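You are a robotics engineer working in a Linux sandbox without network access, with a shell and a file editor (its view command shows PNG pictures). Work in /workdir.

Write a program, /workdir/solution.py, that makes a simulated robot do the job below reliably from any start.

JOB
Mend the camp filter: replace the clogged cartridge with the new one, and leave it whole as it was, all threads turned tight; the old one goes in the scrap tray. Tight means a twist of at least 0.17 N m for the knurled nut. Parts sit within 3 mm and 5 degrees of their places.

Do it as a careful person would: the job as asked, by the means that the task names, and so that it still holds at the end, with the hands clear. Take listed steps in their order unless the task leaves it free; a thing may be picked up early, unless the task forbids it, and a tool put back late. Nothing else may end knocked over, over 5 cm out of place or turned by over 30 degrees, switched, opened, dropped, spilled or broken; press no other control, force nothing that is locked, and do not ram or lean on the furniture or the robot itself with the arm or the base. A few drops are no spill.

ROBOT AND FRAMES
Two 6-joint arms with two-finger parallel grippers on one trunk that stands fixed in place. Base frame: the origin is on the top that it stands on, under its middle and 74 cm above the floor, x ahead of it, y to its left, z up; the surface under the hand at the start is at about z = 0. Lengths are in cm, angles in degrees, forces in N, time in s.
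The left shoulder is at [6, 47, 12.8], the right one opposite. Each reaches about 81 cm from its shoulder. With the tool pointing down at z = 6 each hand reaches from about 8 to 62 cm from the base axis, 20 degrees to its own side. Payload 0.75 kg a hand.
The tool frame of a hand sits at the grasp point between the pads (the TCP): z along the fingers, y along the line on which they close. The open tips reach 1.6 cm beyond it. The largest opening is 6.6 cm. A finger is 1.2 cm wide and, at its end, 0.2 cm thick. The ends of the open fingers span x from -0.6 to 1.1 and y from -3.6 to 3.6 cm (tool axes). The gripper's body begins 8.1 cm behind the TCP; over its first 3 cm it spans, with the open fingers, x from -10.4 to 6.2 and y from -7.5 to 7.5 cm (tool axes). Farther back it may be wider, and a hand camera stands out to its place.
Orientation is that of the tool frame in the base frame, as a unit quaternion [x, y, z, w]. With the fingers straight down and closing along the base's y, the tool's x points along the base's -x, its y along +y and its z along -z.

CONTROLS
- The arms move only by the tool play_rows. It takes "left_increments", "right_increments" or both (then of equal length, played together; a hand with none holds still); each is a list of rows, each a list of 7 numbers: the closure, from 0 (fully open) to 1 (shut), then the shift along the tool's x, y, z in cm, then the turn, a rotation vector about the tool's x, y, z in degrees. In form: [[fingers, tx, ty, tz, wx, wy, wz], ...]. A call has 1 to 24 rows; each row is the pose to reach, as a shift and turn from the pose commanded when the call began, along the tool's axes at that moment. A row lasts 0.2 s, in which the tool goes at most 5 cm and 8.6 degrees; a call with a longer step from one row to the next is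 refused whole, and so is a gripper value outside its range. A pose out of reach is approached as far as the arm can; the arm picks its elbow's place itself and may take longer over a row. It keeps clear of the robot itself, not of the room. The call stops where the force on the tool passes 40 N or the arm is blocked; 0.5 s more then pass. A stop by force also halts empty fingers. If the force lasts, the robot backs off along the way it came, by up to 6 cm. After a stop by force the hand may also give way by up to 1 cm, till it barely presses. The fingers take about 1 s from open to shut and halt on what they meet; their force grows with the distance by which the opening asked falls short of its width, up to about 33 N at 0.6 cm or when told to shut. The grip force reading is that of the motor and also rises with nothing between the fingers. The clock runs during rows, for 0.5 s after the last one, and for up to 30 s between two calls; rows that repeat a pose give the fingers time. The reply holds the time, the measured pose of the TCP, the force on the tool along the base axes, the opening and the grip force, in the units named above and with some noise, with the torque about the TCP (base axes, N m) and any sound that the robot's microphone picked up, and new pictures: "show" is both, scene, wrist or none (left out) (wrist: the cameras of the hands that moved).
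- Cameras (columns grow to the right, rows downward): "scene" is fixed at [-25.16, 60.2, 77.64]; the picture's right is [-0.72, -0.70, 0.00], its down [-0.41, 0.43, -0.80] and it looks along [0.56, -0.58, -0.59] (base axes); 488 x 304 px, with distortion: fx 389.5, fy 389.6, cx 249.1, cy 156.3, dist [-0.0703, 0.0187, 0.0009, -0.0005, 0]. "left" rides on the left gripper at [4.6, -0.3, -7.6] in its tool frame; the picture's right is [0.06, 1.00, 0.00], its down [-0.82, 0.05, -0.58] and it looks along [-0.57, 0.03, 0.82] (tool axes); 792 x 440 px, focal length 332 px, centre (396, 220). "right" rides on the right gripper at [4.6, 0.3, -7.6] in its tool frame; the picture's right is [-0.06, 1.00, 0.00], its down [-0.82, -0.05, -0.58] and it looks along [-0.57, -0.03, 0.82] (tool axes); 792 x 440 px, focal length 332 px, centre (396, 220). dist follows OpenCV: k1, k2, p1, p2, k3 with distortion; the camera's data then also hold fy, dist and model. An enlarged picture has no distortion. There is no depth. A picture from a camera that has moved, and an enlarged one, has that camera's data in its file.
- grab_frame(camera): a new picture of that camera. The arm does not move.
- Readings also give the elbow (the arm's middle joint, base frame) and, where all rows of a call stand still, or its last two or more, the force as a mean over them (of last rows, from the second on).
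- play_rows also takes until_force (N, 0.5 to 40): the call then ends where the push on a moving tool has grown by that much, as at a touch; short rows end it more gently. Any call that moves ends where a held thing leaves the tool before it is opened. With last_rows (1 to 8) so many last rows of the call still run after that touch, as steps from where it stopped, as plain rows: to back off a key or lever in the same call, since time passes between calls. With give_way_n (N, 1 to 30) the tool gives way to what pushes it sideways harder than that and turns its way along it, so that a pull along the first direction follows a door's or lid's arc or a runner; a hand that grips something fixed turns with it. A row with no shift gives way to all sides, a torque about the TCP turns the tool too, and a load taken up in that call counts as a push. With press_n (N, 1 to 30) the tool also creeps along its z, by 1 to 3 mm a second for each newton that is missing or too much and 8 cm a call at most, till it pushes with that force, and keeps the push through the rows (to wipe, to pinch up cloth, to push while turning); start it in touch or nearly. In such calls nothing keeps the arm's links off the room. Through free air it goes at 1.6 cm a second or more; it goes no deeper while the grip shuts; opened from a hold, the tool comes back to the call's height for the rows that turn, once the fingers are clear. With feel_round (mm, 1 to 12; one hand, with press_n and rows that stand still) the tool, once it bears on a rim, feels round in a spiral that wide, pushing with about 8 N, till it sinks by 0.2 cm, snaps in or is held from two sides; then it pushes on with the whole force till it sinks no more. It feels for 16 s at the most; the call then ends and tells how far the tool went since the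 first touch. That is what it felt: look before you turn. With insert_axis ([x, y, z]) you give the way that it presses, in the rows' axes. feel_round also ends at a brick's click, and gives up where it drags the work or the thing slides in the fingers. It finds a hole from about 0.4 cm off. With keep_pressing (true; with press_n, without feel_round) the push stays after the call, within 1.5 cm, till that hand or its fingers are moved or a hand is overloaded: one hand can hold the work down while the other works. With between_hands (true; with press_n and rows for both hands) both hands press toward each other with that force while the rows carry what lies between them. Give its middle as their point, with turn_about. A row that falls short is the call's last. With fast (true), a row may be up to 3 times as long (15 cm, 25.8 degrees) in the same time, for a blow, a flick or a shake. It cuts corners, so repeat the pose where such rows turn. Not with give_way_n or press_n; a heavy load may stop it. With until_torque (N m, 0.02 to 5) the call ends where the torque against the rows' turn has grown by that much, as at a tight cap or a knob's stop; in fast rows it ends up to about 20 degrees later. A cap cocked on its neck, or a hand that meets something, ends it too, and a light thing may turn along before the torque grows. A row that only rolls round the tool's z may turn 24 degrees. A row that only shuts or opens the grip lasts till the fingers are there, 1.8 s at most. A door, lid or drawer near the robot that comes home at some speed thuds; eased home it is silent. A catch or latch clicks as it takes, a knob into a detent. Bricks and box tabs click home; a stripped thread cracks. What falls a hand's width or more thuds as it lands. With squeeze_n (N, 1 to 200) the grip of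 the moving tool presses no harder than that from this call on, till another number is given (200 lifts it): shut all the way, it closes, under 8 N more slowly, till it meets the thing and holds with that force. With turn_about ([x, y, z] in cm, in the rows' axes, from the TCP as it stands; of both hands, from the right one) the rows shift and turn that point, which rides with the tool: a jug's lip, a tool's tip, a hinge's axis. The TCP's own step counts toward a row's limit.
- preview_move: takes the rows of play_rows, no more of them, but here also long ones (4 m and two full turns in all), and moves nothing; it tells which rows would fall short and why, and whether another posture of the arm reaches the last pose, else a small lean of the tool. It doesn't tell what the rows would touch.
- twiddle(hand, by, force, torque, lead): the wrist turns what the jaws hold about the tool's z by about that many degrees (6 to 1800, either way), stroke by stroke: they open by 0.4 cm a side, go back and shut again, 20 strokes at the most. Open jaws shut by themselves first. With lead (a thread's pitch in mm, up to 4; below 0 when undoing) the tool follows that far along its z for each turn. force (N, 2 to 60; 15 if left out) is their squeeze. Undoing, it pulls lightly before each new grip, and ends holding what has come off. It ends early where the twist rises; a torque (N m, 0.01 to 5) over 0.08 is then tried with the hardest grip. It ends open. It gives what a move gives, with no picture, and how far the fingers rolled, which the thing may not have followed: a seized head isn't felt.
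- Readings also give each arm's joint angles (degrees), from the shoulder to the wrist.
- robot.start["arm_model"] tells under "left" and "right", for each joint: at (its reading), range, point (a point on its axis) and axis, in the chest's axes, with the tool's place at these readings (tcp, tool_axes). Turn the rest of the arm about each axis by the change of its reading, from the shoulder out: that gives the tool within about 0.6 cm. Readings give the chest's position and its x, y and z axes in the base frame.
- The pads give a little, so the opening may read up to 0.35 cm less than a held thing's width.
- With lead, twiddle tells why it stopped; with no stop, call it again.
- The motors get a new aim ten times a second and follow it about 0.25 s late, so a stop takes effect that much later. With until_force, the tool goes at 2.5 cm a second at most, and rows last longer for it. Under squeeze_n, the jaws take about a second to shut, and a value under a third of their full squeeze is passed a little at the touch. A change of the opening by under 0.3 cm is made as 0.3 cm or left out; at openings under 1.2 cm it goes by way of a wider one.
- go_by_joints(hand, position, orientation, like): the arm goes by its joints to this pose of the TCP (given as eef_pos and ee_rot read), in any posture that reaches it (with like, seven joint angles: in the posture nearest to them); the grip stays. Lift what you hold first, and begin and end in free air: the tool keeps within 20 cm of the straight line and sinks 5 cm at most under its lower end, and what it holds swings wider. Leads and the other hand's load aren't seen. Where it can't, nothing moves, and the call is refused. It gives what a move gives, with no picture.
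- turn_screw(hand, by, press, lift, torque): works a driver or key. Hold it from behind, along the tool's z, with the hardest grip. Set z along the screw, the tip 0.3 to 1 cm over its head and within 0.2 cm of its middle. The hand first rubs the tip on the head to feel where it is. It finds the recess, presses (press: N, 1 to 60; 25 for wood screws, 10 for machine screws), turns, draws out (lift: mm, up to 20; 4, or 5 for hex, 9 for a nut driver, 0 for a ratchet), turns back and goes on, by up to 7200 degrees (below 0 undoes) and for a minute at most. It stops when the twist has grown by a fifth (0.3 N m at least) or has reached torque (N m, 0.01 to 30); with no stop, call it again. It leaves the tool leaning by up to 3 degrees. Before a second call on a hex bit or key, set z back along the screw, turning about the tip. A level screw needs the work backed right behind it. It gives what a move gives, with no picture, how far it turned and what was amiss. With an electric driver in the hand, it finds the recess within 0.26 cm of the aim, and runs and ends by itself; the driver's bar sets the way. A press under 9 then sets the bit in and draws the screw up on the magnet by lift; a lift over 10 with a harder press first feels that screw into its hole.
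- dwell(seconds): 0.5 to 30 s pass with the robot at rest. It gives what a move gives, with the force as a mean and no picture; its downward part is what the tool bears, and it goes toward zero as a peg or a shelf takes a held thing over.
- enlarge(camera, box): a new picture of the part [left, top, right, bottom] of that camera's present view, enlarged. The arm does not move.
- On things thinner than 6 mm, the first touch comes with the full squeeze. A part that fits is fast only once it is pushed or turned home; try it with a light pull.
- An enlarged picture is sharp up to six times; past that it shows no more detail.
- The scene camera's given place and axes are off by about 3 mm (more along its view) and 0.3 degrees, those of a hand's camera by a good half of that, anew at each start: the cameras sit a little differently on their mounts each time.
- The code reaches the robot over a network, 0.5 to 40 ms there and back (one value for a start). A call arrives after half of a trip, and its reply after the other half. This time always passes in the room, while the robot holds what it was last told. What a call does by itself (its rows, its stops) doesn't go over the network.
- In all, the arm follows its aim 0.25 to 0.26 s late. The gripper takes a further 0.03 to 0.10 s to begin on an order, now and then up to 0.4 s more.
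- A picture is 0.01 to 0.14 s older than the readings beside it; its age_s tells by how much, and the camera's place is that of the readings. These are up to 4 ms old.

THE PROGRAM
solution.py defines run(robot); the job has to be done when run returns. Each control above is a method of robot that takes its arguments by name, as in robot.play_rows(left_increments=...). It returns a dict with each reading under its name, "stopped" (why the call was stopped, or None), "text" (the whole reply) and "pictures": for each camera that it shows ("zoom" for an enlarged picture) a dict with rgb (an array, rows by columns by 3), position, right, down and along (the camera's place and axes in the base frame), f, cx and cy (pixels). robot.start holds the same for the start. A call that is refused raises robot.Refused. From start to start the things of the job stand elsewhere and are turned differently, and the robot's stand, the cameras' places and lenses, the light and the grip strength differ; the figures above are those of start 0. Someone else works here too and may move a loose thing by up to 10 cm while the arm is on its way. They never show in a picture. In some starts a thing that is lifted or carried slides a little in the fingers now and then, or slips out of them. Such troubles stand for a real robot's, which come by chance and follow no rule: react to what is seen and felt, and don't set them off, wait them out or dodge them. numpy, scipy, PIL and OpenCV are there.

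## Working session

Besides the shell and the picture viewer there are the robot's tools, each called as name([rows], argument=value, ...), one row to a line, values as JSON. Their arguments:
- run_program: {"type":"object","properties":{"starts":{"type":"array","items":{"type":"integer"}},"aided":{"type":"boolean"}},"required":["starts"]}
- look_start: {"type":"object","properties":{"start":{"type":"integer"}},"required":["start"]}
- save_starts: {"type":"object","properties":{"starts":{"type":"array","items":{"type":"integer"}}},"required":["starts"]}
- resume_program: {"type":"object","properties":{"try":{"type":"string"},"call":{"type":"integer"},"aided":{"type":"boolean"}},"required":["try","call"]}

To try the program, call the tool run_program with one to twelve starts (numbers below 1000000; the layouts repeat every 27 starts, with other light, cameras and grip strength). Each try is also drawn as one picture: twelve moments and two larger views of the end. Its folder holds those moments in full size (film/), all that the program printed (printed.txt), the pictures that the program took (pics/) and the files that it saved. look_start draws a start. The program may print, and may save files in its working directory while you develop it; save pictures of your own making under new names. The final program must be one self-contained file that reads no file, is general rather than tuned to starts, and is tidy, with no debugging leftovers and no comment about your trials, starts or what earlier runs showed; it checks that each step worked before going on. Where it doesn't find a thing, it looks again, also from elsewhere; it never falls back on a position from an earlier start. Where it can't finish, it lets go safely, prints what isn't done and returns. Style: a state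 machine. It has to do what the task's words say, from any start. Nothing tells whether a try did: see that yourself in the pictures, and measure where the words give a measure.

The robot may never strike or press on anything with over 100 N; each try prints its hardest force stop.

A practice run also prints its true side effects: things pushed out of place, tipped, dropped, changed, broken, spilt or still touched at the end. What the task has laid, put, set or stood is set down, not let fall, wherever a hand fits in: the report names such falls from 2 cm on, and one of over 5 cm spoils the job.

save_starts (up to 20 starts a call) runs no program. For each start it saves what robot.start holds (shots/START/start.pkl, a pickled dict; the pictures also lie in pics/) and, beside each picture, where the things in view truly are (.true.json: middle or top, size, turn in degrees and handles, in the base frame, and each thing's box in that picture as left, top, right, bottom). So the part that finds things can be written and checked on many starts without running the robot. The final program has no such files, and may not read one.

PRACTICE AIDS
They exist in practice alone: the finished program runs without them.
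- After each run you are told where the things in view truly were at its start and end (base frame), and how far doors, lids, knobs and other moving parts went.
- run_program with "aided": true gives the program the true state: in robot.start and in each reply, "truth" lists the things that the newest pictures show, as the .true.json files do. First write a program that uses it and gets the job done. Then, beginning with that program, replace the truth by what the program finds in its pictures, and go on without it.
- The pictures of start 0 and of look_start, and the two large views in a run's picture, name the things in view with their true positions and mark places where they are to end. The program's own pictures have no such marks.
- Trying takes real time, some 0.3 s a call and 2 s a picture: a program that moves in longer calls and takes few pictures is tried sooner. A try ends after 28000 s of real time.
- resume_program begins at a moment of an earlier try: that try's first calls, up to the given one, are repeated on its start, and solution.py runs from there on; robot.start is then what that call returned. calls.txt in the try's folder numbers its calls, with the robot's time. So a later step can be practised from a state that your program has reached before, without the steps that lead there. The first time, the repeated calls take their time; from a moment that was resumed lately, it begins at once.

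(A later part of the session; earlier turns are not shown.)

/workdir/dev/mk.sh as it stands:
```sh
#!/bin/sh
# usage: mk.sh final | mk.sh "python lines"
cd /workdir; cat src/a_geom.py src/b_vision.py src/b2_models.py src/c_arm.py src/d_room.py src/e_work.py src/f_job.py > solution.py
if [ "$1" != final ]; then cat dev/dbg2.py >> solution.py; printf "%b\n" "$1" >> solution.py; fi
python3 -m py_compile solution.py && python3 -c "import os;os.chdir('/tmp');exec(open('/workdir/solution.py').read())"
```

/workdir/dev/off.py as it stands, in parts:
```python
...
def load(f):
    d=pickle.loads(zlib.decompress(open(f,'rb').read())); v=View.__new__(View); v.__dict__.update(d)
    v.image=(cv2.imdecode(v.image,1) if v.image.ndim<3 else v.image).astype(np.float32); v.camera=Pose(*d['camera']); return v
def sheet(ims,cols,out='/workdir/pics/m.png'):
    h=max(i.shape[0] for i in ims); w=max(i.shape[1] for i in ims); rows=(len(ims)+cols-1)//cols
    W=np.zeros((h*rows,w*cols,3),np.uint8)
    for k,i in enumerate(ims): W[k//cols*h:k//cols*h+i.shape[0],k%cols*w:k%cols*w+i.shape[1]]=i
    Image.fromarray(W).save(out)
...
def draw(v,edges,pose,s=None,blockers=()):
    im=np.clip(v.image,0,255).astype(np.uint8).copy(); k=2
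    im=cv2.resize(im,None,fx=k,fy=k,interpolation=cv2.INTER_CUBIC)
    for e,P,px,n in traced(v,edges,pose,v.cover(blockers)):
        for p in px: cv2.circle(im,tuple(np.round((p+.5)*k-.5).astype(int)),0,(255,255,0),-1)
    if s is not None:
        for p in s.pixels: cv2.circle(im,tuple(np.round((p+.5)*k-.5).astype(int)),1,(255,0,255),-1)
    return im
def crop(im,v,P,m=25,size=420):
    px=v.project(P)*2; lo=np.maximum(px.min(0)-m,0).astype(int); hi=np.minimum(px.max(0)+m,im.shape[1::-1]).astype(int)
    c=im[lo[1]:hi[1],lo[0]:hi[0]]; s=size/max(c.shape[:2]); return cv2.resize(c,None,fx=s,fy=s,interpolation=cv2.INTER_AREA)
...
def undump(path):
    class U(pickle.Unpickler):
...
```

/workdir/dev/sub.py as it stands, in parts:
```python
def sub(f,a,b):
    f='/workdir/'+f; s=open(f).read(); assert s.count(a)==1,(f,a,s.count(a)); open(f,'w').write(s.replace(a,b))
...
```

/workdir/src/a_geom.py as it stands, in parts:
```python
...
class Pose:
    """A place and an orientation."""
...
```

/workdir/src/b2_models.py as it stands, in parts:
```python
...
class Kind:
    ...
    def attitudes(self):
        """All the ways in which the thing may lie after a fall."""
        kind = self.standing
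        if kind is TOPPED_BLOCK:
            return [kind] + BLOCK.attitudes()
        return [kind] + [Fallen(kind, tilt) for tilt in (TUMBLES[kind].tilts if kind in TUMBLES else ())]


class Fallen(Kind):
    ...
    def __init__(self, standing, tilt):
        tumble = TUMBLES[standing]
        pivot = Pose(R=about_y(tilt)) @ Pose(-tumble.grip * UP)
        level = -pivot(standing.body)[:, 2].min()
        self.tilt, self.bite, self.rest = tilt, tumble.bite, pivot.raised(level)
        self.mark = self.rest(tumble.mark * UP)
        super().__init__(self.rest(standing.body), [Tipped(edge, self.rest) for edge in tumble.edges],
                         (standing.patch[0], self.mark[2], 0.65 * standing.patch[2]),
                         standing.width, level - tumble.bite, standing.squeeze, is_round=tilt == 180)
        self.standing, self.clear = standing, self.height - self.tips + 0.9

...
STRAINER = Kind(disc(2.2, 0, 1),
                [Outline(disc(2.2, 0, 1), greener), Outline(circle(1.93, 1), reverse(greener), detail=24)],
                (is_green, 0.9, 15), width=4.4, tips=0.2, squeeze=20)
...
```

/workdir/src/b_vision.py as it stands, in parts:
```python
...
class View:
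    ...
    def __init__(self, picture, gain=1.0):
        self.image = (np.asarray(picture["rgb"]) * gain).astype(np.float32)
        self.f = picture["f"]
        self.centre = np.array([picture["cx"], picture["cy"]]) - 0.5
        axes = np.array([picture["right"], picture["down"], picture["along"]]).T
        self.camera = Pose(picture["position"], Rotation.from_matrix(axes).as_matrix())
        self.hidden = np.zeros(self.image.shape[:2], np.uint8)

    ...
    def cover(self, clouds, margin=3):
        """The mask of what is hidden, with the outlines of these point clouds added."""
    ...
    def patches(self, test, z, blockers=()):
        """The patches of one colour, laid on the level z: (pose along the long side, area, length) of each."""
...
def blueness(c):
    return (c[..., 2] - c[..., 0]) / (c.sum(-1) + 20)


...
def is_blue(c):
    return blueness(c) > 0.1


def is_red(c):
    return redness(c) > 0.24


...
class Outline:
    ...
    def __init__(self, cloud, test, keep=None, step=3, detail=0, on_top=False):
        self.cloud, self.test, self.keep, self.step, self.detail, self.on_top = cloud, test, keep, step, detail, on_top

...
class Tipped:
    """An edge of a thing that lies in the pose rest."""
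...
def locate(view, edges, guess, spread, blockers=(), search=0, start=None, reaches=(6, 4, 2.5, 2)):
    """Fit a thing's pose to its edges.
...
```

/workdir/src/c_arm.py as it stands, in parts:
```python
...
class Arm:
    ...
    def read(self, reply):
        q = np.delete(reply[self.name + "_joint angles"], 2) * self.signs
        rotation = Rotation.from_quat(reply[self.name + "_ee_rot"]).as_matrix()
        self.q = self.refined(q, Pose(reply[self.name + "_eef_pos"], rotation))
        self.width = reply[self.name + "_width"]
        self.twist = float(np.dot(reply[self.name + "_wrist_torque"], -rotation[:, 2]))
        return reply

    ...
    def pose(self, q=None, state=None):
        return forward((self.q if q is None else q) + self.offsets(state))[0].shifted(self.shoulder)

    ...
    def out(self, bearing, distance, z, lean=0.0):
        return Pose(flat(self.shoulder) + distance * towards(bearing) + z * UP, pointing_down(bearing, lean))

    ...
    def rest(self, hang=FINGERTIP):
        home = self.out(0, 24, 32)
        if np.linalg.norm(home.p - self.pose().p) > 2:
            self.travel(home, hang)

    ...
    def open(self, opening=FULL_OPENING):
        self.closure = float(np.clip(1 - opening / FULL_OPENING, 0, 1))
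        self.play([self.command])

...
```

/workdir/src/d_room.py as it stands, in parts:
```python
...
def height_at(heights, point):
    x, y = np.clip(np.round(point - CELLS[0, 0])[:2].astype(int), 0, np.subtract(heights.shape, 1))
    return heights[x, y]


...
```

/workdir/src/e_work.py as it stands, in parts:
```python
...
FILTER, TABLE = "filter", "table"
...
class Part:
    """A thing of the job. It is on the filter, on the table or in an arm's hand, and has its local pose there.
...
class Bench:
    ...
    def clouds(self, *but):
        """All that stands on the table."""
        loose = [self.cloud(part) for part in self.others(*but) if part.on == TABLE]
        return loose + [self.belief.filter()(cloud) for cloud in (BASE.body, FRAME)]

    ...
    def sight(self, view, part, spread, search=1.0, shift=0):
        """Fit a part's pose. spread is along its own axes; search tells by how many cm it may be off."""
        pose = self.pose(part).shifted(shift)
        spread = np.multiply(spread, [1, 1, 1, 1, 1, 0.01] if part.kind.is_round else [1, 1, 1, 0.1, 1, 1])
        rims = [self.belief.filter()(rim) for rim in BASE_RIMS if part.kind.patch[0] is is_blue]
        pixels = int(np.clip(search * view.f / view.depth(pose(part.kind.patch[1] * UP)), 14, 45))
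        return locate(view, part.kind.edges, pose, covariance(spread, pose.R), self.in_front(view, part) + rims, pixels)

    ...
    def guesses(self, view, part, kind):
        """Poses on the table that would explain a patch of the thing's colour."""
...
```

```bash
cd /workdir; cat dev/dbg2.py; cat dev/x5.py; cat dev/off.py; cat dev/lg.sh; cat dev/t21.py; cat dev/sub.py
```

```text
# ======== development only
import pickle, time, zlib, os, traceback, functools, json
np.set_printoptions(precision=2, suppress=True, linewidth=250)
_LOG = open('log.txt', 'w')
NAMES = {'dome': 'filter dome', 'yoke': 'yoke bar', 'strainer': 'strainer disc', 'near nut': 'knurled nut', 'far nut': 'knurled nut'}
class Spy:
    def __init__(s, robot):
        s._r = robot; s.start = robot.start; s.Refused = robot.Refused; s.n = 0; s.clock = 0; s.truth = {}; s.last = robot.start; s.pics = 0
        s.note(robot.start)
    def note(s, r):
        s.clock = r.get('clock', s.clock)
        if 'right_force' in r: s.last = r
        if 'truth' in r:
            T = {}
            for x in r['truth']: T.setdefault(x['name'], []).append(x)
            s.truth = T
    def __getattr__(s, name):
        def call(**kw):
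            try: r = getattr(s._r, name)(**kw)
            except s.Refused as e:
                log('  REFUSED', name, e); raise
            s.n += 1; s.note(r)
            extra = [l for l in r.get('text', '').split('\n') if l and not l.startswith(('left_', 'right_', 'clock', 'chest', 'left joints', 'right joints')) and 'times; it has' not in l and l != 'taken' and not l.startswith('stops so far')]
            if extra or r.get('stopped'): log('  ROBOT:', name, r.get('stopped'), extra)
            return r
        return call
SPY = [None]; DEPTH = [0]; JOB = [None]
def log(*a):
    print('[%d %.0fs]' % (SPY[0].n, SPY[0].clock) + ' ' * DEPTH[0], *a, file=_LOG); _LOG.flush()
def true_of(part):
    T = SPY[0].truth.get(NAMES.get(part.name, part.name), [])
    if not T or part.local is None: return ''
    P = JOB[0].pose(part) @ getattr(part.kind, 'rest', Pose()); mid = P(UP * part.kind.standing.height / 2)
    t = min(T, key=lambda x: np.linalg.norm(np.array(x['centre']) - mid))
    s = 'true %s tilt %s err %s' % (t['centre'], t['tilt'], mid - t['centre'])
    if not part.kind.standing.is_round: s += ' yaw err %.1f' % wrap(P.yaw - t['yaw'], 180)
    return s
def true_filter():
    T = SPY[0].truth.get('filter base'); F = JOB[0].belief.filter()
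    return 'F %s %.1f' % (F.p[:2], F.yaw) + (' err %s %.1f tilt %s' % (F.p[:2] - T[0]['centre'][:2], wrap(F.yaw - T[0]['yaw'], 180), T[0]['tilt']) if T else '')
def keep(view, tag, **more):
    d = dict(view.__dict__); d['image'] = cv2.imencode('.jpg', np.clip(d['image'], 0, 255).astype(np.uint8), [1, 95])[1]; d['camera'] = (view.camera.p, view.camera.R); d.update(more)
    open('v%04d_%s.pkl' % (view.n, tag.replace(' ', '_')), 'wb').write(zlib.compress(pickle.dumps(d), 1))
def short(a):
    if isinstance(a, Part): return a.name
    if isinstance(a, Arm): return a.name[0]
    if isinstance(a, Pose): return 'P%s' % a.p
    if isinstance(a, (View, list)): return ''
    if isinstance(a, float): return '%.2f' % a
    return str(a)
def hook(cls, name, before=None, after=None):
    f = getattr(cls, name)
    @functools.wraps(f)
    def g(self, *a, **k):
        if before: log(name, *[short(x) for x in a]); DEPTH[0] += 1
        try: r = f(self, *a, **k)
        finally:
            if before: DEPTH[0] -= 1
        if after: after(self, r, *a, **k)
        return r
    setattr(cls, name, g)
for n in 'take put_right examine set_down fit unscrew start_nut tighten run_down find slide line_up close_on calibrate view_filter fell_back free_hand'.split(): hook(Job, n, before=True)
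_locate = locate; LAST = [None]
def locate(*a, **k):
    LAST[0] = _locate(*a, **k); return LAST[0]
def ms(): return '%d/%.2f' % (LAST[0].matched, LAST[0].share)
def _look(arm, view):
    view.n = SPY[0].n; view.truth = SPY[0].truth; view.hand = (arm.pose().p, arm.pose().R); view.arm = arm.name; view.width = arm.width
    view.parts = {p.name: (str(getattr(p.on, 'name', p.on)), JOB[0].pose(p).p, JOB[0].pose(p).R) for p in JOB[0].parts if p.local is not None}
    view.filter = JOB[0].belief.state[26:].copy()
    if KEEP: keep(view, arm.name[0])
hook(Arm, 'placed', after=lambda a, r, v: _look(a, r))
hook(Job, 'sees_filter', after=lambda j, r, arm, view, **k: log('filter', arm.name[0], r, ms(), true_filter(), arm.errors()))
hook(Job, 'sees', after=lambda j, r, view, part, *a, **k: log('sees', part.name, r, ms(), part.local.p, 'tilt', LAST[0].pose.axis[:2] * 57.3, true_of(part)))
hook(Job, 'inspect', after=lambda j, r, arm, part, view: angle_between(part.local.axis, -UP) > part.kind.lean + 3 and log('inspect', part.name, part.local.p, part.local.axis, true_of(part)))
hook(Job, 'spot', after=lambda j, r, views, part, kinds: log('spot', part.name, r, 'as', part.kind.tilt, part.local and '%.0f' % part.local.yaw, part.local and part.local.p, true_of(part)))
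def F(arm): r = SPY[0].last; return 'F %s' % r[arm.name + '_force']
hook(Arm, 'nod', after=lambda a, r, d: log('nod %.2f -> %.2f' % (d, r), 'z %.2f' % a.pose().p[2], F(a)))
hook(Arm, 'shut', after=lambda a, r, s: log('shut', a.width, SPY[0].last[a.name + '_finger_force'], F(a)))
hook(Arm, 'roll', after=lambda a, r, by, *x, **k: a.closure == 1 and log('roll %.0f' % by, 'q6 %.1f lag %.1f twist %.2f' % (a.q[5], a.command[5] - a.q[5], a.twist), a.width, F(a)))
hook(Arm, 'settle', after=lambda a, r, goal, point=(0, 0, 0), after=0, **k: log('settled', a.pose(a.q + after)(point) - goal(point), goal.to(a.pose(a.q + after))[3:]))
KEEP = True
KINDS = dict(NUT=NUT, YOKE=YOKE, DOME=DOME, STRAINER=STRAINER, BLOCK=BLOCK, TOPPED_BLOCK=TOPPED_BLOCK, RING=RING, CARTRIDGE=CARTRIDGE, TRAY=TRAY)
def dump(job, state):
    class P(pickle.Pickler):
        def persistent_id(s, o):
            if o is SPY[0]: return ('robot', 0)
            if o is job.setbacks: return ('setbacks', 0)
            if callable(o) and getattr(o, '__self__', None) is job: return ('state', o.__name__)
            if isinstance(o, Fallen): return ('fallen', next(k for k, v in KINDS.items() if v is o.standing), float(o.tilt))
            if isinstance(o, Kind): return ('kind', next(k for k, v in KINDS.items() if v is o))
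            if isinstance(o, type) and o.__name__ in ('Arm', 'Belief', 'Part', 'Pose'): return ('class', o.__name__)
    with open('s%04d_%s.pk' % (SPY[0].n, state.__name__), 'wb') as f: P(f).dump((job.__dict__, state.__name__, SPY[0].n))
def undump(path):
    class U(pickle.Unpickler):
        def persistent_load(s, i): return SPY[0] if i[0] == 'robot' else Fallen(KINDS[i[1]], i[2]) if i[0] == 'fallen' else KINDS[i[1]] if i[0] == 'kind' else (Trouble, SPY[0].Refused) if i[0] == 'setbacks' else getattr(job, i[1]) if i[0] == 'state' else globals()[i[1]]
    job = Job.__new__(Job); d, name, n = U(open(path, 'rb')).load(); job.__dict__.update(d); SPY[0].n = n
    b = job.belief
    for p in job.parts: p.__dict__.setdefault('has_fallen', False)
    job.__dict__.setdefault('strainer', Part("strainer disc", STRAINER, (0, 0, 14), [0.8], on=TABLE))
    for a in (job.arm, job.helper): a.__dict__.setdefault('relative_calls', 99)
    if len(b.state) == 27:
        k = list(range(12)) + list(range(13, 25)) + [26, 27, 28]; s = np.zeros(29); D = np.eye(29); s[k] = b.state; D[np.ix_(k, k)] = b.doubt; b.state, b.doubt = s, D
        for a in (job.arm, job.helper): a.first = 0 if a.name == 'right' else 13
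    return job, getattr(job, name)
_step = Job.step
def step(job, state):
    dump(job, state); log('== STATE', state.__name__, time.strftime('%H:%M:%S'))
    if state.__name__ == STOP_AT: return None
    try: return _step(job, state)
    except Exception as e:
        log('!! TROUBLE', e, ' < '.join(f.name for f in traceback.extract_tb(e.__traceback__)[::-1] if f.name not in ('g', 'step'))); raise
Job.step = step
RESUME = None; STOP_AT = None
def run(robot):
    SPY[0] = Spy(robot)
    try:
        if RESUME:
            job, state = undump('/workdir/runs/' + RESUME); JOB[0] = job
            job.run(state)
        else:
            JOB[0] = Job(SPY[0]); JOB[0].run()
    except Exception:
        log(traceback.format_exc()); print(traceback.format_exc().split('\n')[-2])
    print('calls', SPY[0].n, 'clock', SPY[0].clock)
_FOL = open('follow.txt', 'w'); _follow = Arm.follow
def follow(arm, path):
    path = np.array([arm.q] + list(path)); _follow(arm, path[1:])
    who = traceback.extract_stack(limit=2)[0].name
    print(json.dumps([SPY[0].n, arm.name, who, arm.closure] + [np.round(x, 3).tolist() for x in (path[0], path[-2], path[-1], arm.command, arm.q)]), file=_FOL); _FOL.flush()
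Arm.follow = follow

def true_now(name):
    SPY[0].grab_frame(camera='scene'); return SPY[0].truth.get(name, [])
def experiment(job):
    arm = job.arm
    for part in [job.nuts[0], job.nuts[1], job.stack[0], job.yoke, job.stack[1], job.new, job.stack[2]]:
        try:
            job.take(arm, part)
            point, yaw = job.free_spot(arm, part); goal = upright(point, yaw).raised(21) @ part.local.inverse()
            arm.travel(goal.shifted(towards(yaw + 90) * 2), job.hang(arm))
            arm.closure = 0.0
            try: arm.sweep(goal)
            except Trouble: pass
            arm.take_command(); SPY[0].dwell(seconds=3)
            part.on, part.local = TABLE, upright(point, yaw)
            for name in [NAMES.get(part.name, part.name)] + ['strainer disc'] * (part is job.stack[1]):
                T = true_now(name)
                if not T: log('RESULT', name, 'not in the scene picture'); t = dict(centre=point)
                else: t = min(T, key=lambda t: span(t['centre'] - point)); log('RESULT', name, 'dropped at', point, {k: v for k, v in t.items() if k != 'box'})
                c = np.array(t['centre']); part.local = upright(flat(c))
                for pose in list(job.close_lookouts(arm, c))[:2] + [arm.out(arm.bearing(c), max(arm.distance(c) - 3, 18), c[2] + 9)]:
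                    if span(c - job.belief.filter().p) < 17 and pose.p[2] < 20: continue
                    arm.travel(pose); arm.look(); log('RESULT view', SPY[0].n)
        except Trouble as e: log('RESULT trouble', e); job.free_hand(arm)
def run(robot):
    SPY[0] = Spy(robot); job, state = undump('/workdir/runs/' + RESUME); JOB[0] = job
    try: experiment(job)
    except Exception: log(traceback.format_exc())
import pickle,zlib,glob,sys,os
import numpy as np
for f in ['/workdir/src/a_geom.py','/workdir/src/b_vision.py','/workdir/src/b2_models.py','/workdir/src/c_arm.py','/workdir/src/d_room.py','/workdir/src/e_work.py','/workdir/src/f_job.py']: exec(open(f).read())
np.set_printoptions(precision=2, suppress=True, linewidth=220)
from PIL import Image
def load(f):
    d=pickle.loads(zlib.decompress(open(f,'rb').read())); v=View.__new__(View); v.__dict__.update(d)
    v.image=(cv2.imdecode(v.image,1) if v.image.ndim<3 else v.image).astype(np.float32); v.camera=Pose(*d['camera']); return v
def sheet(ims,cols,out='/workdir/pics/m.png'):
    h=max(i.shape[0] for i in ims); w=max(i.shape[1] for i in ims); rows=(len(ims)+cols-1)//cols
    W=np.zeros((h*rows,w*cols,3),np.uint8)
    for k,i in enumerate(ims): W[k//cols*h:k//cols*h+i.shape[0],k%cols*w:k%cols*w+i.shape[1]]=i
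    Image.fromarray(W).save(out)
def ortho(v,origin,ex,ey,xr,yr,px=25,gamma=1.0,grid=1):
    xs=np.arange(xr[0],xr[1],1/px); ys=np.arange(yr[1],yr[0],-1/px)
    P=origin+xs[None,:,None]*ex+ys[:,None,None]*ey
    im=np.nan_to_num(v.colours(v.project(P))); im=(255*(im/255)**gamma).astype(np.uint8).copy()
    ov=im.copy()
    for x in np.arange(np.ceil(xr[0]),xr[1],grid):
        c=int(round((x-xr[0])*px)); cv2.line(ov,(c,0),(c,len(ys)),(255,0,0) if x%5==0 else (255,255,0),1)
    for y in np.arange(np.ceil(yr[0]),yr[1],grid):
        c=int(round((yr[1]-y)*px)); cv2.line(ov,(0,c),(len(xs),c),(255,0,0) if y%5==0 else (255,255,0),1)
    return cv2.addWeighted(im,.7,ov,.3,0)
def draw(v,edges,pose,s=None,blockers=()):
    im=np.clip(v.image,0,255).astype(np.uint8).copy(); k=2
    im=cv2.resize(im,None,fx=k,fy=k,interpolation=cv2.INTER_CUBIC)
    for e,P,px,n in traced(v,edges,pose,v.cover(blockers)):
        for p in px: cv2.circle(im,tuple(np.round((p+.5)*k-.5).astype(int)),0,(255,255,0),-1)
    if s is not None:
        for p in s.pixels: cv2.circle(im,tuple(np.round((p+.5)*k-.5).astype(int)),1,(255,0,255),-1)
    return im
def crop(im,v,P,m=25,size=420):
    px=v.project(P)*2; lo=np.maximum(px.min(0)-m,0).astype(int); hi=np.minimum(px.max(0)+m,im.shape[1::-1]).astype(int)
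    c=im[lo[1]:hi[1],lo[0]:hi[0]]; s=size/max(c.shape[:2]); return cv2.resize(c,None,fx=s,fy=s,interpolation=cv2.INTER_AREA)
KINDS = dict(NUT=NUT, YOKE=YOKE, DOME=DOME, STRAINER=STRAINER, BLOCK=BLOCK, TOPPED_BLOCK=TOPPED_BLOCK, RING=RING, CARTRIDGE=CARTRIDGE, TRAY=TRAY)
def undump(path):
    class U(pickle.Unpickler):
        def persistent_load(s, i): return None if i[0] in ('robot','setbacks','state') else Fallen(KINDS[i[1]], i[2]) if i[0] == 'fallen' else KINDS[i[1]] if i[0] == 'kind' else globals()[i[1]]
    d, name, n = U(open(path, 'rb')).load(); job = Job.__new__(Job); job.__dict__.update(d); [p.__dict__.setdefault('has_fallen', False) for p in job.parts]; return job
def chart_image(j,k=5,hands=()):
    H=j.heights; im=np.zeros(H.shape+(3,),np.uint8); im[H==0]=(200,190,160); im[H==.5]=(90,90,90); im[H>1]=(255,255,255)
    im=cv2.resize(im,None,fx=k,fy=k,interpolation=cv2.INTER_NEAREST)
    def poly(c,col): cv2.polylines(im,[cv2.convexHull(np.round(((c-CELLS[0,0])[:,1::-1]+.5)*k).astype(np.int32))],True,col,1)
    for c in j.clouds(): poly(c,(0,0,255))
    for c in hands: poly(c,(255,0,0))
    return np.ascontiguousarray(im[::-1,::-1])
#!/bin/sh
# usage: lg.sh rundir [from] [to]
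d=$(ls -d /workdir/runs/$1* | head -1)
sed -n "${2:-1},${3:-\$}p" $d/log.txt | grep -v "stops so far" | sed 's/ tilt 0 \[.*//; s/ tilt \[ *-\?0\.0\?[0-9]\? \+-\?0\.0\?[0-9]\? *\]//; s/  */ /g; s/ [0-9]*s\]/]/; s/\[ /[/g; s/ \]/]/g; s/ tilt 0 err/ err/' | cut -c1-150
exec(open('/workdir/dev/off.py').read())
def vl(run,n): return load(glob.glob('runs/%s/v%04d_*.pkl'%(run,int(n)))[0])
ims=[]
for a in sys.argv[1:]:
    run,n,name,r=a.split(':'); v=vl(run,n); T=v.truth[name.replace('_',' ')][0]; c=np.array(T['centre']); px=v.project(c); R=float(r)*v.f/v.depth(c)
    im=np.clip(v.image,0,255).astype(np.uint8); s=int(2*R); big=cv2.resize(cv2.getRectSubPix(im,(s,s),tuple(float(x) for x in px)),(380,380),interpolation=cv2.INTER_CUBIC)
    cv2.putText(big,a[4:],(4,14),0,.45,(255,0,255),1); ims.append(big)
sheet(ims,3)
def sub(f,a,b):
    f='/workdir/'+f; s=open(f).read(); assert s.count(a)==1,(f,a,s.count(a)); open(f,'w').write(s.replace(a,b))
def cut(f,a,b,new):
    f='/workdir/'+f; s=open(f).read(); assert s.count(a)==1,(f,a,s.count(a)); i=s.index(a); j=s.index(b,i) if b else len(s); open(f,'w').write(s[:i]+new+s[j:])
```

```bash
cd /workdir; ls runs/033_start17/*.pk | tail -8; ls runs/035_start8/*.pk 2>/dev/null | tail; grep RESULT runs/035_start8/log.txt | cut -c1-220
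cat > dev/t22.py <<'E'
exec(open('/workdir/dev/off.py').read())
import time
def vl(run,n): return load(glob.glob('runs/%s/v%04d_*.pkl'%(run,int(n)))[0])
NAMES = {'dome': 'filter dome', 'yoke': 'yoke bar', 'near nut': 'knurled nut', 'far nut': 'knurled nut'}
def test(state,run,n,name):
    job=undump(state); v=vl(run,n); job.__dict__.setdefault('strainer', Part("strainer disc", STRAINER, (0, 0, 14), [0.8], on=TABLE))
    for p in job.parts:
        if p.name in v.parts and v.parts[p.name][0]=='table': p.on=TABLE; p.local=Pose(*v.parts[p.name][1:])
    part=next(p for p in job.parts+[job.strainer] if p.name==name); out=[]
    for kind in part.kind.attitudes():
        t=time.time(); best=None
        spread = [1, 1, 0.15, 0.05, 0.05, 0.05 if kind.is_round else 10]
        for g in job.guesses(v,part,kind):
            s=locate(v, kind.edges, g, spread, search=14, reaches=(10, 6, 4, 2.5, 2)); sc=s.share*s.matched**.25
            if best is None or sc>best[0]: best=(sc,s)
        if best: s=best[1]; print('  ',run,n,name,'tilt',kind.tilt,'h %.1f'%kind.height,'score %.2f'%best[0],s.matched,'%.2f'%s.share,s.pose.p,'%.0f'%s.pose.yaw,'%.1fs'%(time.time()-t)); out.append((best[0],kind,s))
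        else: print('  ',run,n,name,'tilt',kind.tilt,'no guesses')
    print(run,n,[(t['centre'],t['tilt'],t.get('yaw')) for t in v.truth.get(NAMES.get(name,name),[])])
    if out:
        _,kind,s=max(out,key=lambda o:o[0]); return crop(draw(v,kind.edges,s.pose,s),v,s.pose(kind.body),size=380)
    return cv2.resize(np.clip(v.image,0,255).astype(np.uint8),(380,211))
if __name__=='__main__':
    ims=[test('runs/033_start17/s0412_recover.pk','033_start17',n,'new cartridge') for n in (424,426,428,430) if glob.glob('runs/033_start17/v%04d_*'%n)]
    S='runs/033_start8/s0356_put_together.pk'
    ims+=[test(S,'035_start8',n,'dome') for n in (533,535,538)]
    sheet(ims,4)
E
python3 dev/t22.py
```

```text
runs/033_start17/s0346_take_apart.pk
runs/033_start17/s0346_take_out_old.pk
runs/033_start17/s0369_scrap_old.pk
runs/033_start17/s0399_put_together.pk
runs/033_start17/s0412_recover.pk
runs/033_start17/s0442_recover.pk
runs/033_start17/s0473_recover.pk
runs/033_start17/s0504_give_up.pk
[379 518s] RESULT knurled nut dropped at [ 15.2  -10.14   0.  ] {'name': 'knurled nut', 'centre': [16.4, -23.0, 0.9], 'size': [2.4, 2.4, 1.7], 'yaw': -3.0, 'tilt': 0, 'foot_top_z': [0.0, 1.7]}
[381 520s] RESULT view 381
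[383 520s] RESULT view 383
[386 524s] RESULT view 386
[389 527s] RESULT trouble there is no room for the hand at the far nut
[412 558s] RESULT seal ring dropped at [ 15.2  -10.14   0.  ] {'name': 'seal ring', 'centre': [11.0, -12.6, 0.4], 'size': [3.8, 3.8, 0.8], 'yaw': -45.0, 'tilt': 0, 'foot_top_z': [0.0, 0.8]}
[414 559s] RESULT view 414
[416 560s] RESULT view 416
[419 564s] RESULT view 419
[439 590s] RESULT yoke bar dropped at [ 46.21 -29.11   0.  ] {'name': 'yoke bar', 'centre': [46.2, -27.1, 0.5], 'size': [13.2, 2.6, 1.0], 'yaw': -157.0, 'tilt': 0, 'foot_top_z': [0.0, 1.0]}
[441 592s] RESULT view 441
[443 593s] RESULT view 443
[446 597s] RESULT view 446
[466 620s] RESULT carbon block dropped at [ 47.6  -41.16   0.  ] {'name': 'carbon block', 'centre': [48.1, -39.6, 1.6], 'size': [4.4, 4.4, 3.2], 'yaw': -135.0, 'tilt': 0, 'foot_top_z': [0.0, 3.2]}
[468 622s] RESULT view 468
[470 623s] RESULT view 470
[473 627s] RESULT view 473
[474 627s] RESULT strainer disc dropped at [ 47.6  -41.16   0.  ] {'name': 'strainer disc', 'centre': [46.7, -32.8, 0.5], 'size': [4.4, 4.4, 1.0], 'yaw': 159.0, 'tilt': 180, 'foot_top_z': [0.0, 1.0]}
[477 630s] RESULT view 477
[479 631s] RESULT view 479
[482 635s] RESULT view 482
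[502 659s] RESULT new cartridge dropped at [ 28.06 -33.23   0.  ] {'name': 'new cartridge', 'centre': [27.7, -31.8, 4.3], 'size': [4.2, 4.2, 8.6], 'yaw': -62.0, 'tilt': 0, 'foot_top_z': [0.0, 8.6]}
[504 660s] RESULT view 504
[506 661s] RESULT view 506
[509 664s] RESULT view 509
[531 690s] RESULT filter dome dropped at [ 35.94 -49.1    0.  ] {'name': 'filter dome', 'centre': [35.8, -56.4, 3.0], 'size': [5.9, 5.9, 14.0], 'yaw': 175.0, 'tilt': 90, 'foot_top_z': [-1.1, 7.1]}
[533 691s] RESULT view 533
[535 692s] RESULT view 535
[538 695s] RESULT view 538
   033_start17 424 new cartridge tilt 0 no guesses
   033_start17 424 new cartridge tilt 90 no guesses
033_start17 424 [([7.7, -9.7, 2.1], 90, -85.0)]
   033_start17 426 new cartridge tilt 0 no guesses
   033_start17 426 new cartridge tilt 90 no guesses
033_start17 426 [([7.7, -9.7, 2.1], 90, -85.0)]
   033_start17 428 new cartridge tilt 0 no guesses
   033_start17 428 new cartridge tilt 90 h 4.2 score 3.37 133 0.99 [ 7.87 -9.82  0.09] -175 0.3s
033_start17 428 [([7.7, -9.7, 2.1], 90, -85.0)]
   033_start17 430 new cartridge tilt 0 no guesses
   033_start17 430 new cartridge tilt 90 no guesses
033_start17 430 [([7.7, -9.7, 2.1], 90, -85.0)]
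   035_start8 533 dome tilt 0 no guesses
   035_start8 533 dome tilt 90 h 5.9 score 2.83 121 0.85 [ 35.22 -58.29  -0.  ] -95 0.2s
035_start8 533 [([35.8, -56.4, 3.0], 90, 175.0)]
   035_start8 535 dome tilt 0 no guesses
   035_start8 535 dome tilt 90 h 5.9 score 2.75 109 0.85 [ 35.22 -58.28  -0.02] -95 0.2s
035_start8 535 [([35.8, -56.4, 3.0], 90, 175.0)]
   035_start8 538 dome tilt 0 no guesses
   035_start8 538 dome tilt 90 no guesses
035_start8 538 [([35.8, -56.4, 3.0], 90, 175.0)]
```

```bash
cd /workdir; cat > dev/t23.py <<'E'
exec(open('/workdir/dev/off.py').read())
def vl(run,n): return load(glob.glob('runs/%s/v%04d_*.pkl'%(run,int(n)))[0])
ims=[]
job=undump('runs/033_start17/s0412_recover.pk')
for n in (424,426,428,430):
    v=vl('033_start17',n); im=np.clip(v.image,0,255).astype(np.uint8).copy()
    m=v.cover(job.clouds(job.new,job.tray))>0; im[m]=im[m]*0.6
    b=is_blue(cv2.GaussianBlur(v.image,(0,0),1))&~m; im[b]=(255,0,255)
    print(n,[(p.p[:2],round(a,1),round(l,1),height_at(job.heights,p.p)) for p,a,l in v.patches(is_blue,2.1,job.clouds(job.new,job.tray))])
    ims.append(im)
sheet(ims,2)
E
python3 dev/t23.py
```

```text
424 [(array([11.56, -8.15]), 1.0, 1.1, np.float64(0.0)), (array([ 11.84, -10.77]), 1.8, 1.7, np.float64(0.0)), (array([ 5.14, -8.7 ]), 0.2, 0.9, np.float64(0.0)), (array([  4.88, -11.05]), 1.8, 2.8, np.float64(0.0))]
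426 [(array([  4.63, -10.65]), 0.3, 0.9, np.float64(0.0)), (array([  5.66, -11.45]), 0.3, 1.0, np.float64(0.0))]
428 [(array([ 5.46, -8.31]), 0.2, 0.7, np.float64(0.0)), (array([12.05, -9.34]), 4.5, 4.1, np.float64(0.0)), (array([  5.22, -10.47]), 2.5, 2.7, np.float64(0.0))]
430 [(array([11.32, -8.01]), 0.9, 1.1, np.float64(0.0)), (array([ 11.81, -11.03]), 1.9, 1.9, np.float64(0.0)), (array([ 4.83, -8.6 ]), 0.2, 0.9, np.float64(0.0)), (array([  5.07, -11.08]), 1.8, 2.8, np.float64(0.0))]
```

View /workdir/pics/m.png

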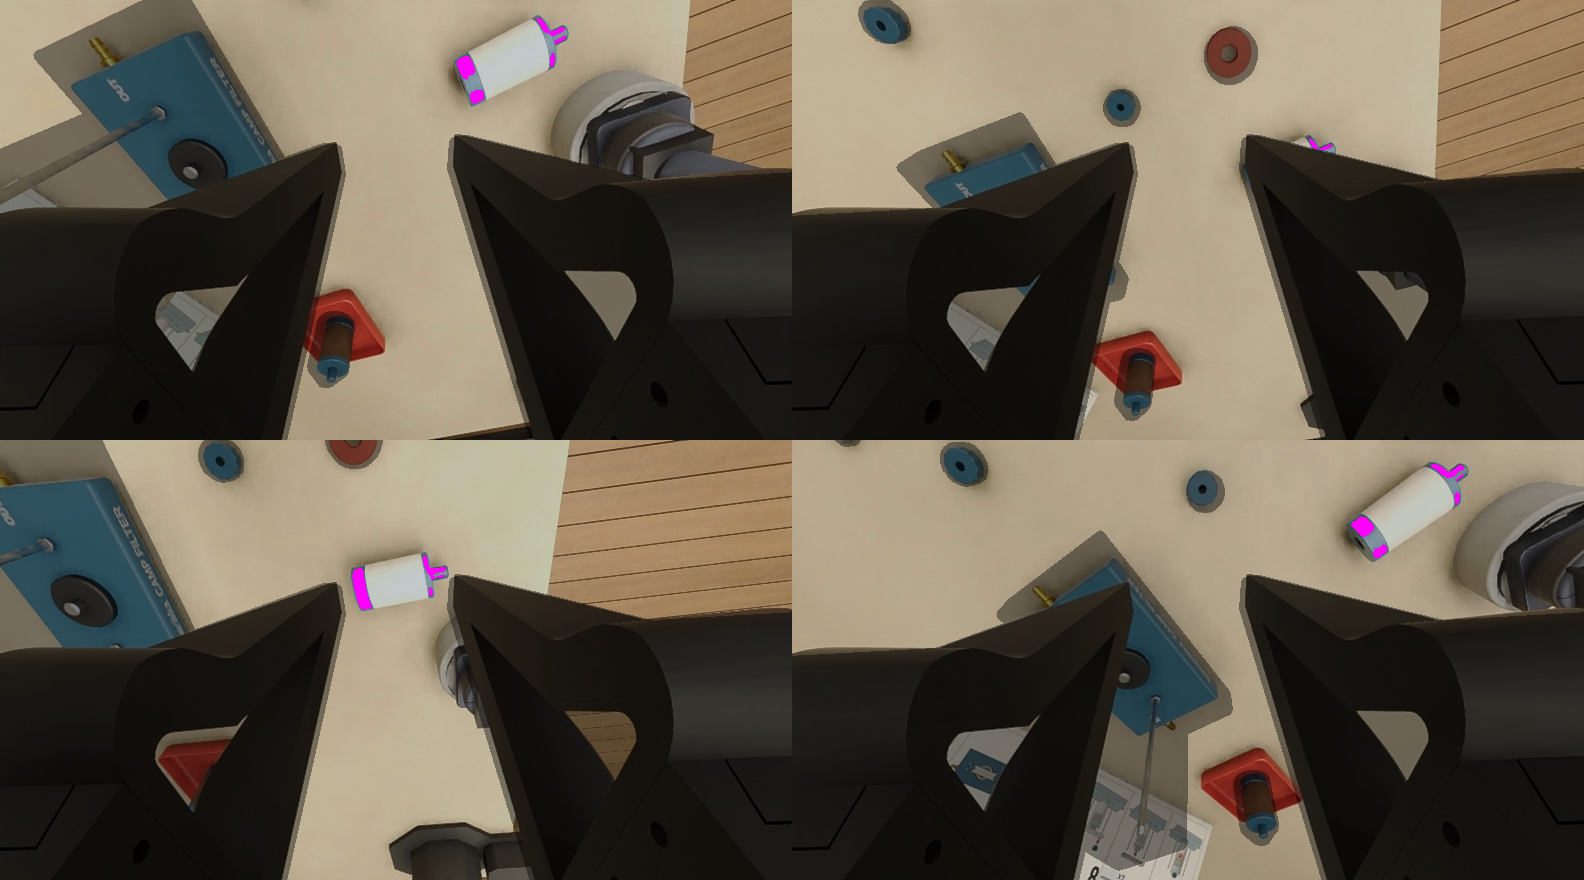

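```bash
cd /workdir; cat > dev/t23.py <<'E'
exec(open('/workdir/dev/off.py').read())
def vl(run,n): return load(glob.glob('runs/%s/v%04d_*.pkl'%(run,int(n)))[0])
ims=[]
def is_bluish(c): return blueness(c)>0.04
for run,st,ns in (('033_start17','runs/033_start17/s0412_recover.pk',(424,430)),('035_start8','runs/033_start8/s0356_put_together.pk',(533,535,538,381))):
  job=undump(st)
  for n in ns:
    v=vl(run,n); im=np.clip(v.image,0,255).astype(np.uint8).copy()
    c=cv2.GaussianBlur(v.image,(0,0),1); m=v.hidden>0
    im[is_bluish(c)&~m]=(0,255,255); im[is_blue(c)&~m]=(255,0,255)
    print(n,[(p.p[:2],round(a,1),round(l,1)) for p,a,l in v.patches(is_bluish,2.1,[])])
    ims.append(im)
sheet(ims,2)
E
python3 dev/t23.py
```

```text
424 [(array([43.05, 24.73]), 24.7, 7.2), (array([36.15, 14.61]), 2.2, 2.6), (array([11.69, -9.64]), 5.6, 4.2), (array([ 37.24, -15.64]), 154.9, 13.2), (array([  4.78, -10.27]), 4.8, 4.2)]
430 [(array([42.25, 25.91]), 25.8, 7.7), (array([36.74, 13.84]), 2.6, 2.5), (array([ 37.73, -10.29]), 127.0, 15.9), (array([ 34.47, -20.64]), 9.3, 7.3), (array([11.56, -9.76]), 6.2, 4.6), (array([ 21.17, -21.49]), 4.2, 2.3), (array([  4.73, -10.45]), 4.9, 4.5), (array([ 35.1 , -33.72]), 5.1, 2.8)]
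533 [(array([ 46.12, -33.52]), 0.0, 0.3), (array([ 45.68, -32.73]), 0.2, 0.7), (array([ 36.47, -58.06]), 6.1, 5.4), (array([ 35.05, -63.14]), 4.3, 2.9), (array([ 36.8, -51.9]), 0.4, 0.8), (array([ 36.79, -50.35]), 0.3, 0.9), (array([ 35.64, -52.57]), 0.3, 0.9)]
535 [(array([ 36.52, -59.63]), 2.4, 2.5), (array([ 36.65, -57.41]), 0.1, 0.3), (array([ 36.45, -56.55]), 0.3, 0.8), (array([ 35.12, -63.12]), 4.4, 2.9), (array([ 36.69, -54.54]), 1.3, 1.8), (array([ 36.97, -50.08]), 0.1, 0.3), (array([ 35.51, -51.24]), 0.0, 0.2), (array([ 29.38, -28.24]), 5.9, 5.1), (array([ 27.36, -34.21]), 1.4, 2.3)]
538 [(array([ 36.2, -63.1]), 0.9, 1.6), (array([ 34.78, -60.2 ]), 0.0, 0.1), (array([ 33.92, -62.36]), 0.0, 0.2), (array([ 34.91, -59.35]), 0.0, 0.2), (array([ 35.1 , -57.37]), 0.0, 0.1), (array([ 36.3 , -54.61]), 0.3, 1.4), (array([ 34.2 , -59.53]), 0.0, 0.1), (array([ 35.15, -56.74]), 0.0, 0.1), (array([ 36.66, -56.4 ]), 11.6, 9.6), (array([ 36.95, -51.11]), 0.4, 0.8), (array([ 35.59, -53.87]), 0.1, 0.3), (array([ 36.7, -50.5]), 0.0, 0.1), (array([ 35.54, -52.72]), 0.1, 0.7), (array([ 35.74, -50.59]), 0.0, 0.2), (array([ 35.74, -50.31]), 0.0, 0.2), (array([ 34.92, -51.37]), 0.1, 0.5)]
381 [(array([47.55, 22.97]), 9.5, 7.2), (array([36.24, 28.38]), 27.4, 8.3), (array([49.97, 15.61]), 36.6, 11.8), (array([30.49, 14.48]), 3.0, 2.7), (array([30.93, -9.44]), 235.0, 20.2), (array([ 33.23, -28.23]), 17.7, 5.3), (array([ 27.58, -28.68]), 1.9, 2.8), (array([ 15.42, -22.91]), 4.4, 2.4)]
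```

View /workdir/pics/m.png

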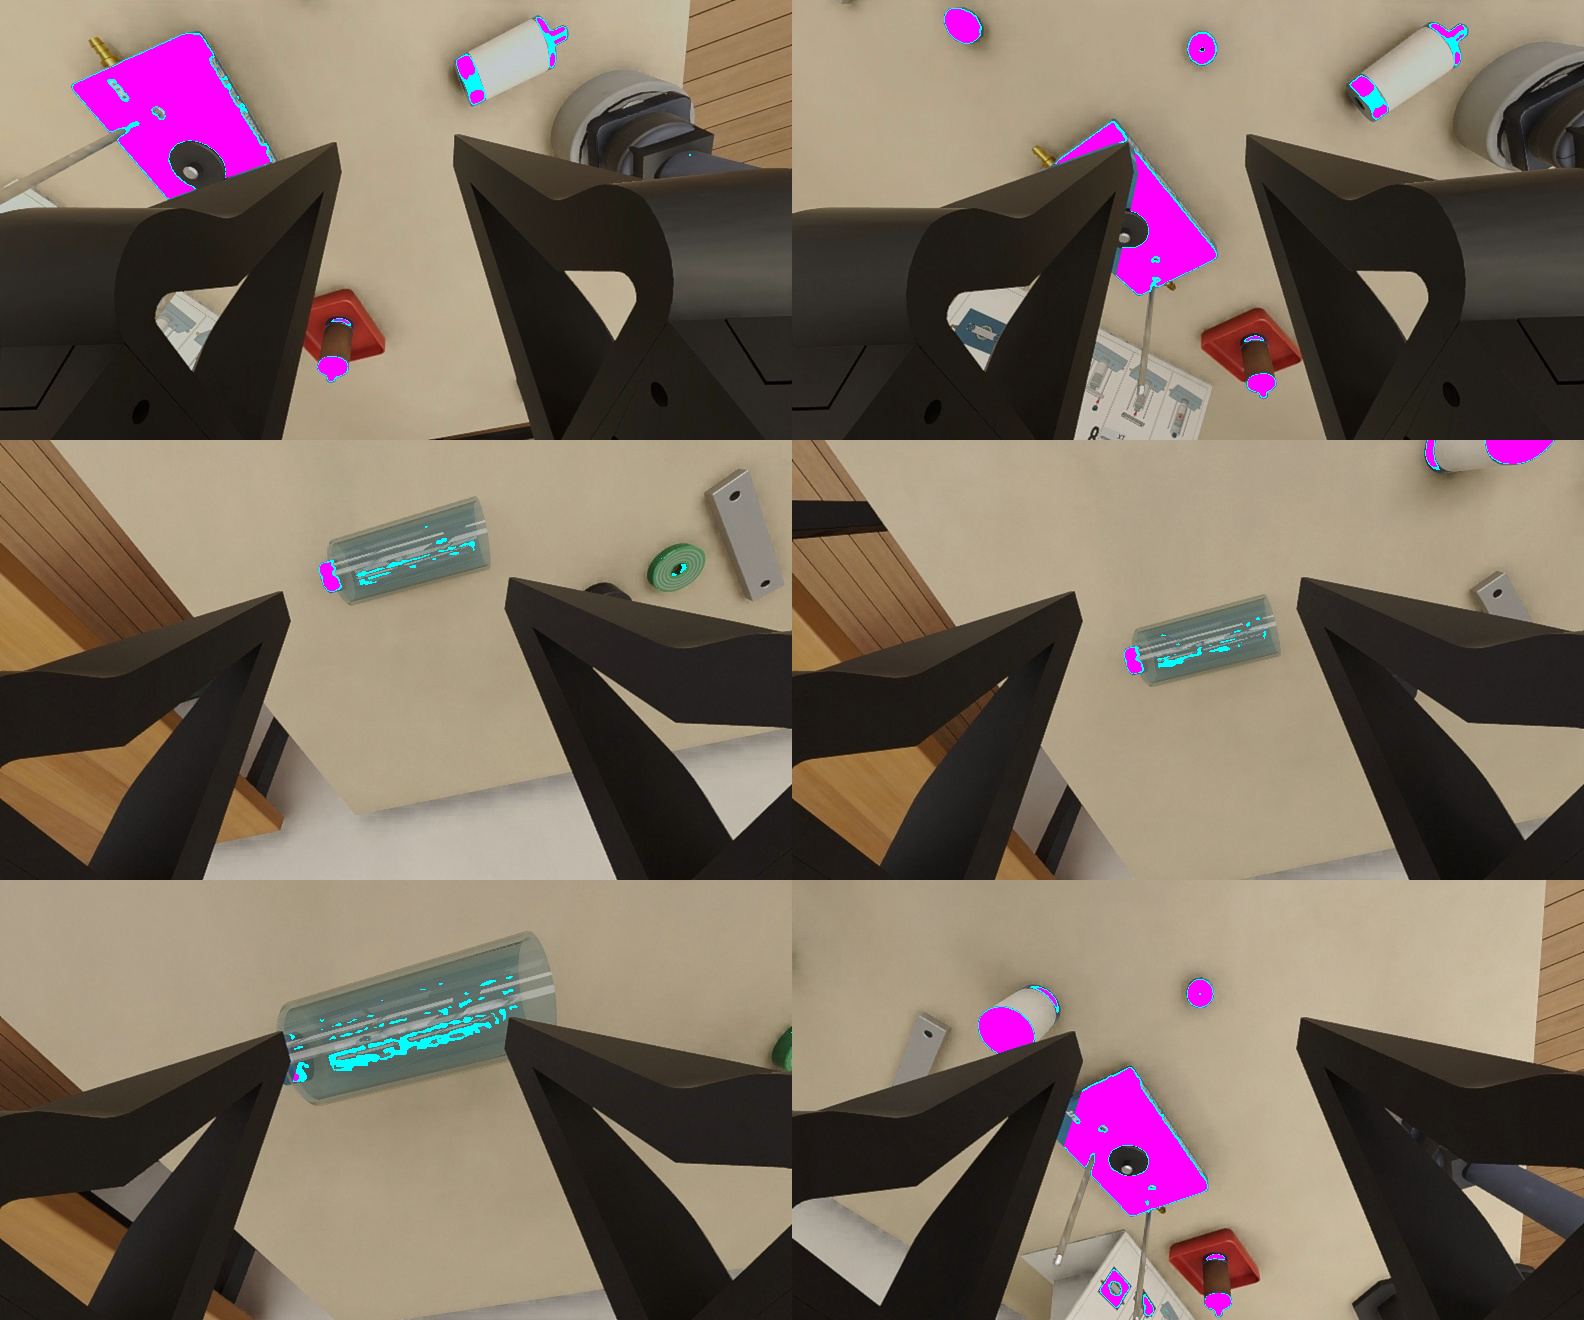

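```bash
cd /workdir; cat > /tmp/e.py <<'E'
exec(open('/workdir/dev/sub.py').read())
sub('src/b_vision.py','''def is_red(c):''','''def is_bluish(c):
    return blueness(c) > 0.04


def is_red(c):''')
sub('src/b2_models.py','''        super().__init__(self.rest(standing.body), [Tipped(edge, self.rest) for edge in tumble.edges],
                         (standing.patch[0], self.mark[2], 0.65 * standing.patch[2]),''','''        colour, _, area = standing.patch
        super().__init__(self.rest(standing.body), [Tipped(edge, self.rest) for edge in tumble.edges],
                         (is_bluish if colour is is_blue else colour, self.mark[2], 0.65 * area),''')
sub('src/e_work.py','''if part.kind.patch[0] is is_blue]''','''if part.kind.standing.patch[0] is is_blue]''')
E
python3 /tmp/e.py; python3 dev/t22.py | grep -v "no guess"; dev/mk.sh "RESUME='033_start17/s0412_recover.pk'\nSTOP_AT='start_nuts'"; grep -n "TROUBLE" runs/033_start17/log.txt | head -3
```

```text
   033_start17 424 new cartridge tilt 90 h 4.2 score 3.01 145 0.87 [ 7.94 -9.98 -0.1 ] -175 0.8s
033_start17 424 [([7.7, -9.7, 2.1], 90, -85.0)]
033_start17 426 [([7.7, -9.7, 2.1], 90, -85.0)]
   033_start17 428 new cartridge tilt 90 h 4.2 score 3.37 133 0.99 [ 7.86 -9.82  0.09] -175 0.7s
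033_start17 428 [([7.7, -9.7, 2.1], 90, -85.0)]
   033_start17 430 new cartridge tilt 90 h 4.2 score 2.61 133 0.77 [  8.02 -10.19   0.01] -175 0.8s
033_start17 430 [([7.7, -9.7, 2.1], 90, -85.0)]
   035_start8 533 dome tilt 90 h 5.9 score 2.16 97 0.69 [ 35.19 -58.94  -0.09] -95 0.4s
035_start8 533 [([35.8, -56.4, 3.0], 90, 175.0)]
   035_start8 535 dome tilt 90 h 5.9 score 2.75 109 0.85 [ 35.22 -58.28  -0.02] -95 0.4s
035_start8 535 [([35.8, -56.4, 3.0], 90, 175.0)]
035_start8 538 [([35.8, -56.4, 3.0], 90, 175.0)]
237:[412 555s] !! TROUBLE the right arm was stopped: stopped in row 10 (right hand): the held thing left the tool; the commanded pose is now the measured one play < follow < move < rise < take < put_together
265:[442 585s] !! TROUBLE the new cartridge is nowhere to be seen find < recover
293:[473 614s] !! TROUBLE the new cartridge is nowhere to be seen find < recover
```

resume_program(try="033_start17", call=412, aided=true)

```text
start 17: the program ran to its end; ended at 1202 s after 462 calls; force stops 0; side effects: none; picture: runs/036_start17/film.png
truly, at the start (base frame, cm): new cartridge middle [41.3, -28.6, 4.3], turned -126.0 degrees; carbon block middle [37.0, -10.0, 13.2], turned -90.0 degrees; strainer disc middle [37.0, -10.0, 14.5], turned -90.0 degrees; filter dome middle [37.0, -10.0, 10.0], turned -90.0 degrees; yoke bar middle [37.0, -10.0, 17.5], turned -90.0 degrees; knurled nut middle [37.0, -4.8, 18.8], turned -90.0 degrees; knurled nut middle [37.0, -15.2, 18.8], turned -90.0 degrees; clogged cartridge middle [37.0, -10.0, 8.1], turned -90.0 degrees; scrap top [38.0, 17.0, 0.4], turned -90.0 degrees; filter base middle [37.0, -10.0, 9.4], turned -90.0 degrees; scrap tray middle [38.0, 17.0, 1.3], turned -90.0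 degrees
truly, at the end (base frame, cm): new cartridge middle [24.8, -9.0, 2.1], turned 57.0 degrees; seal ring middle [10.2, -21.2, 0.4], turned -68.0 degrees; carbon block middle [32.0, -55.8, 1.6], turned 173.0 degrees; strainer disc middle [32.0, -55.8, 2.9], turned 170.0 degrees; filter dome middle [48.6, -55.3, 7.0], turned -165.0 degrees; yoke bar middle [34.9, -42.2, 0.5], turned -173.0 degrees; knurled nut middle [34.9, -33.5, 0.9], turned -45.0 degrees; knurled nut middle [20.6, -20.9, 0.9], turned 5.0 degrees; clogged cartridge middle [37.6, 17.1, 4.7], turned -77.0 degrees; scrap top [38.0, 17.0, 0.4], turned -90.0 degrees; scrap tray middle [38.0, 17.0, 1.3], turned -90.0 degrees
Setback: the new cartridge is not under the hand
Setback: the new cartridge cannot be stood up
Setback: the right arm was stopped: stopped in row 6 (right hand): the held thing left the tool; the commanded pose is now the measured one
Not done: the new cartridge is not on the filter
Not done: the seal ring is not on the filter
Not done: the carbon block is not on the filter
Not done: the dome is not on the filter
Not done: the yoke is not on the filter
Not done: the near nut is not on the filter
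Not done: the far nut is not on the filter
calls 874 clock 1202.5
```

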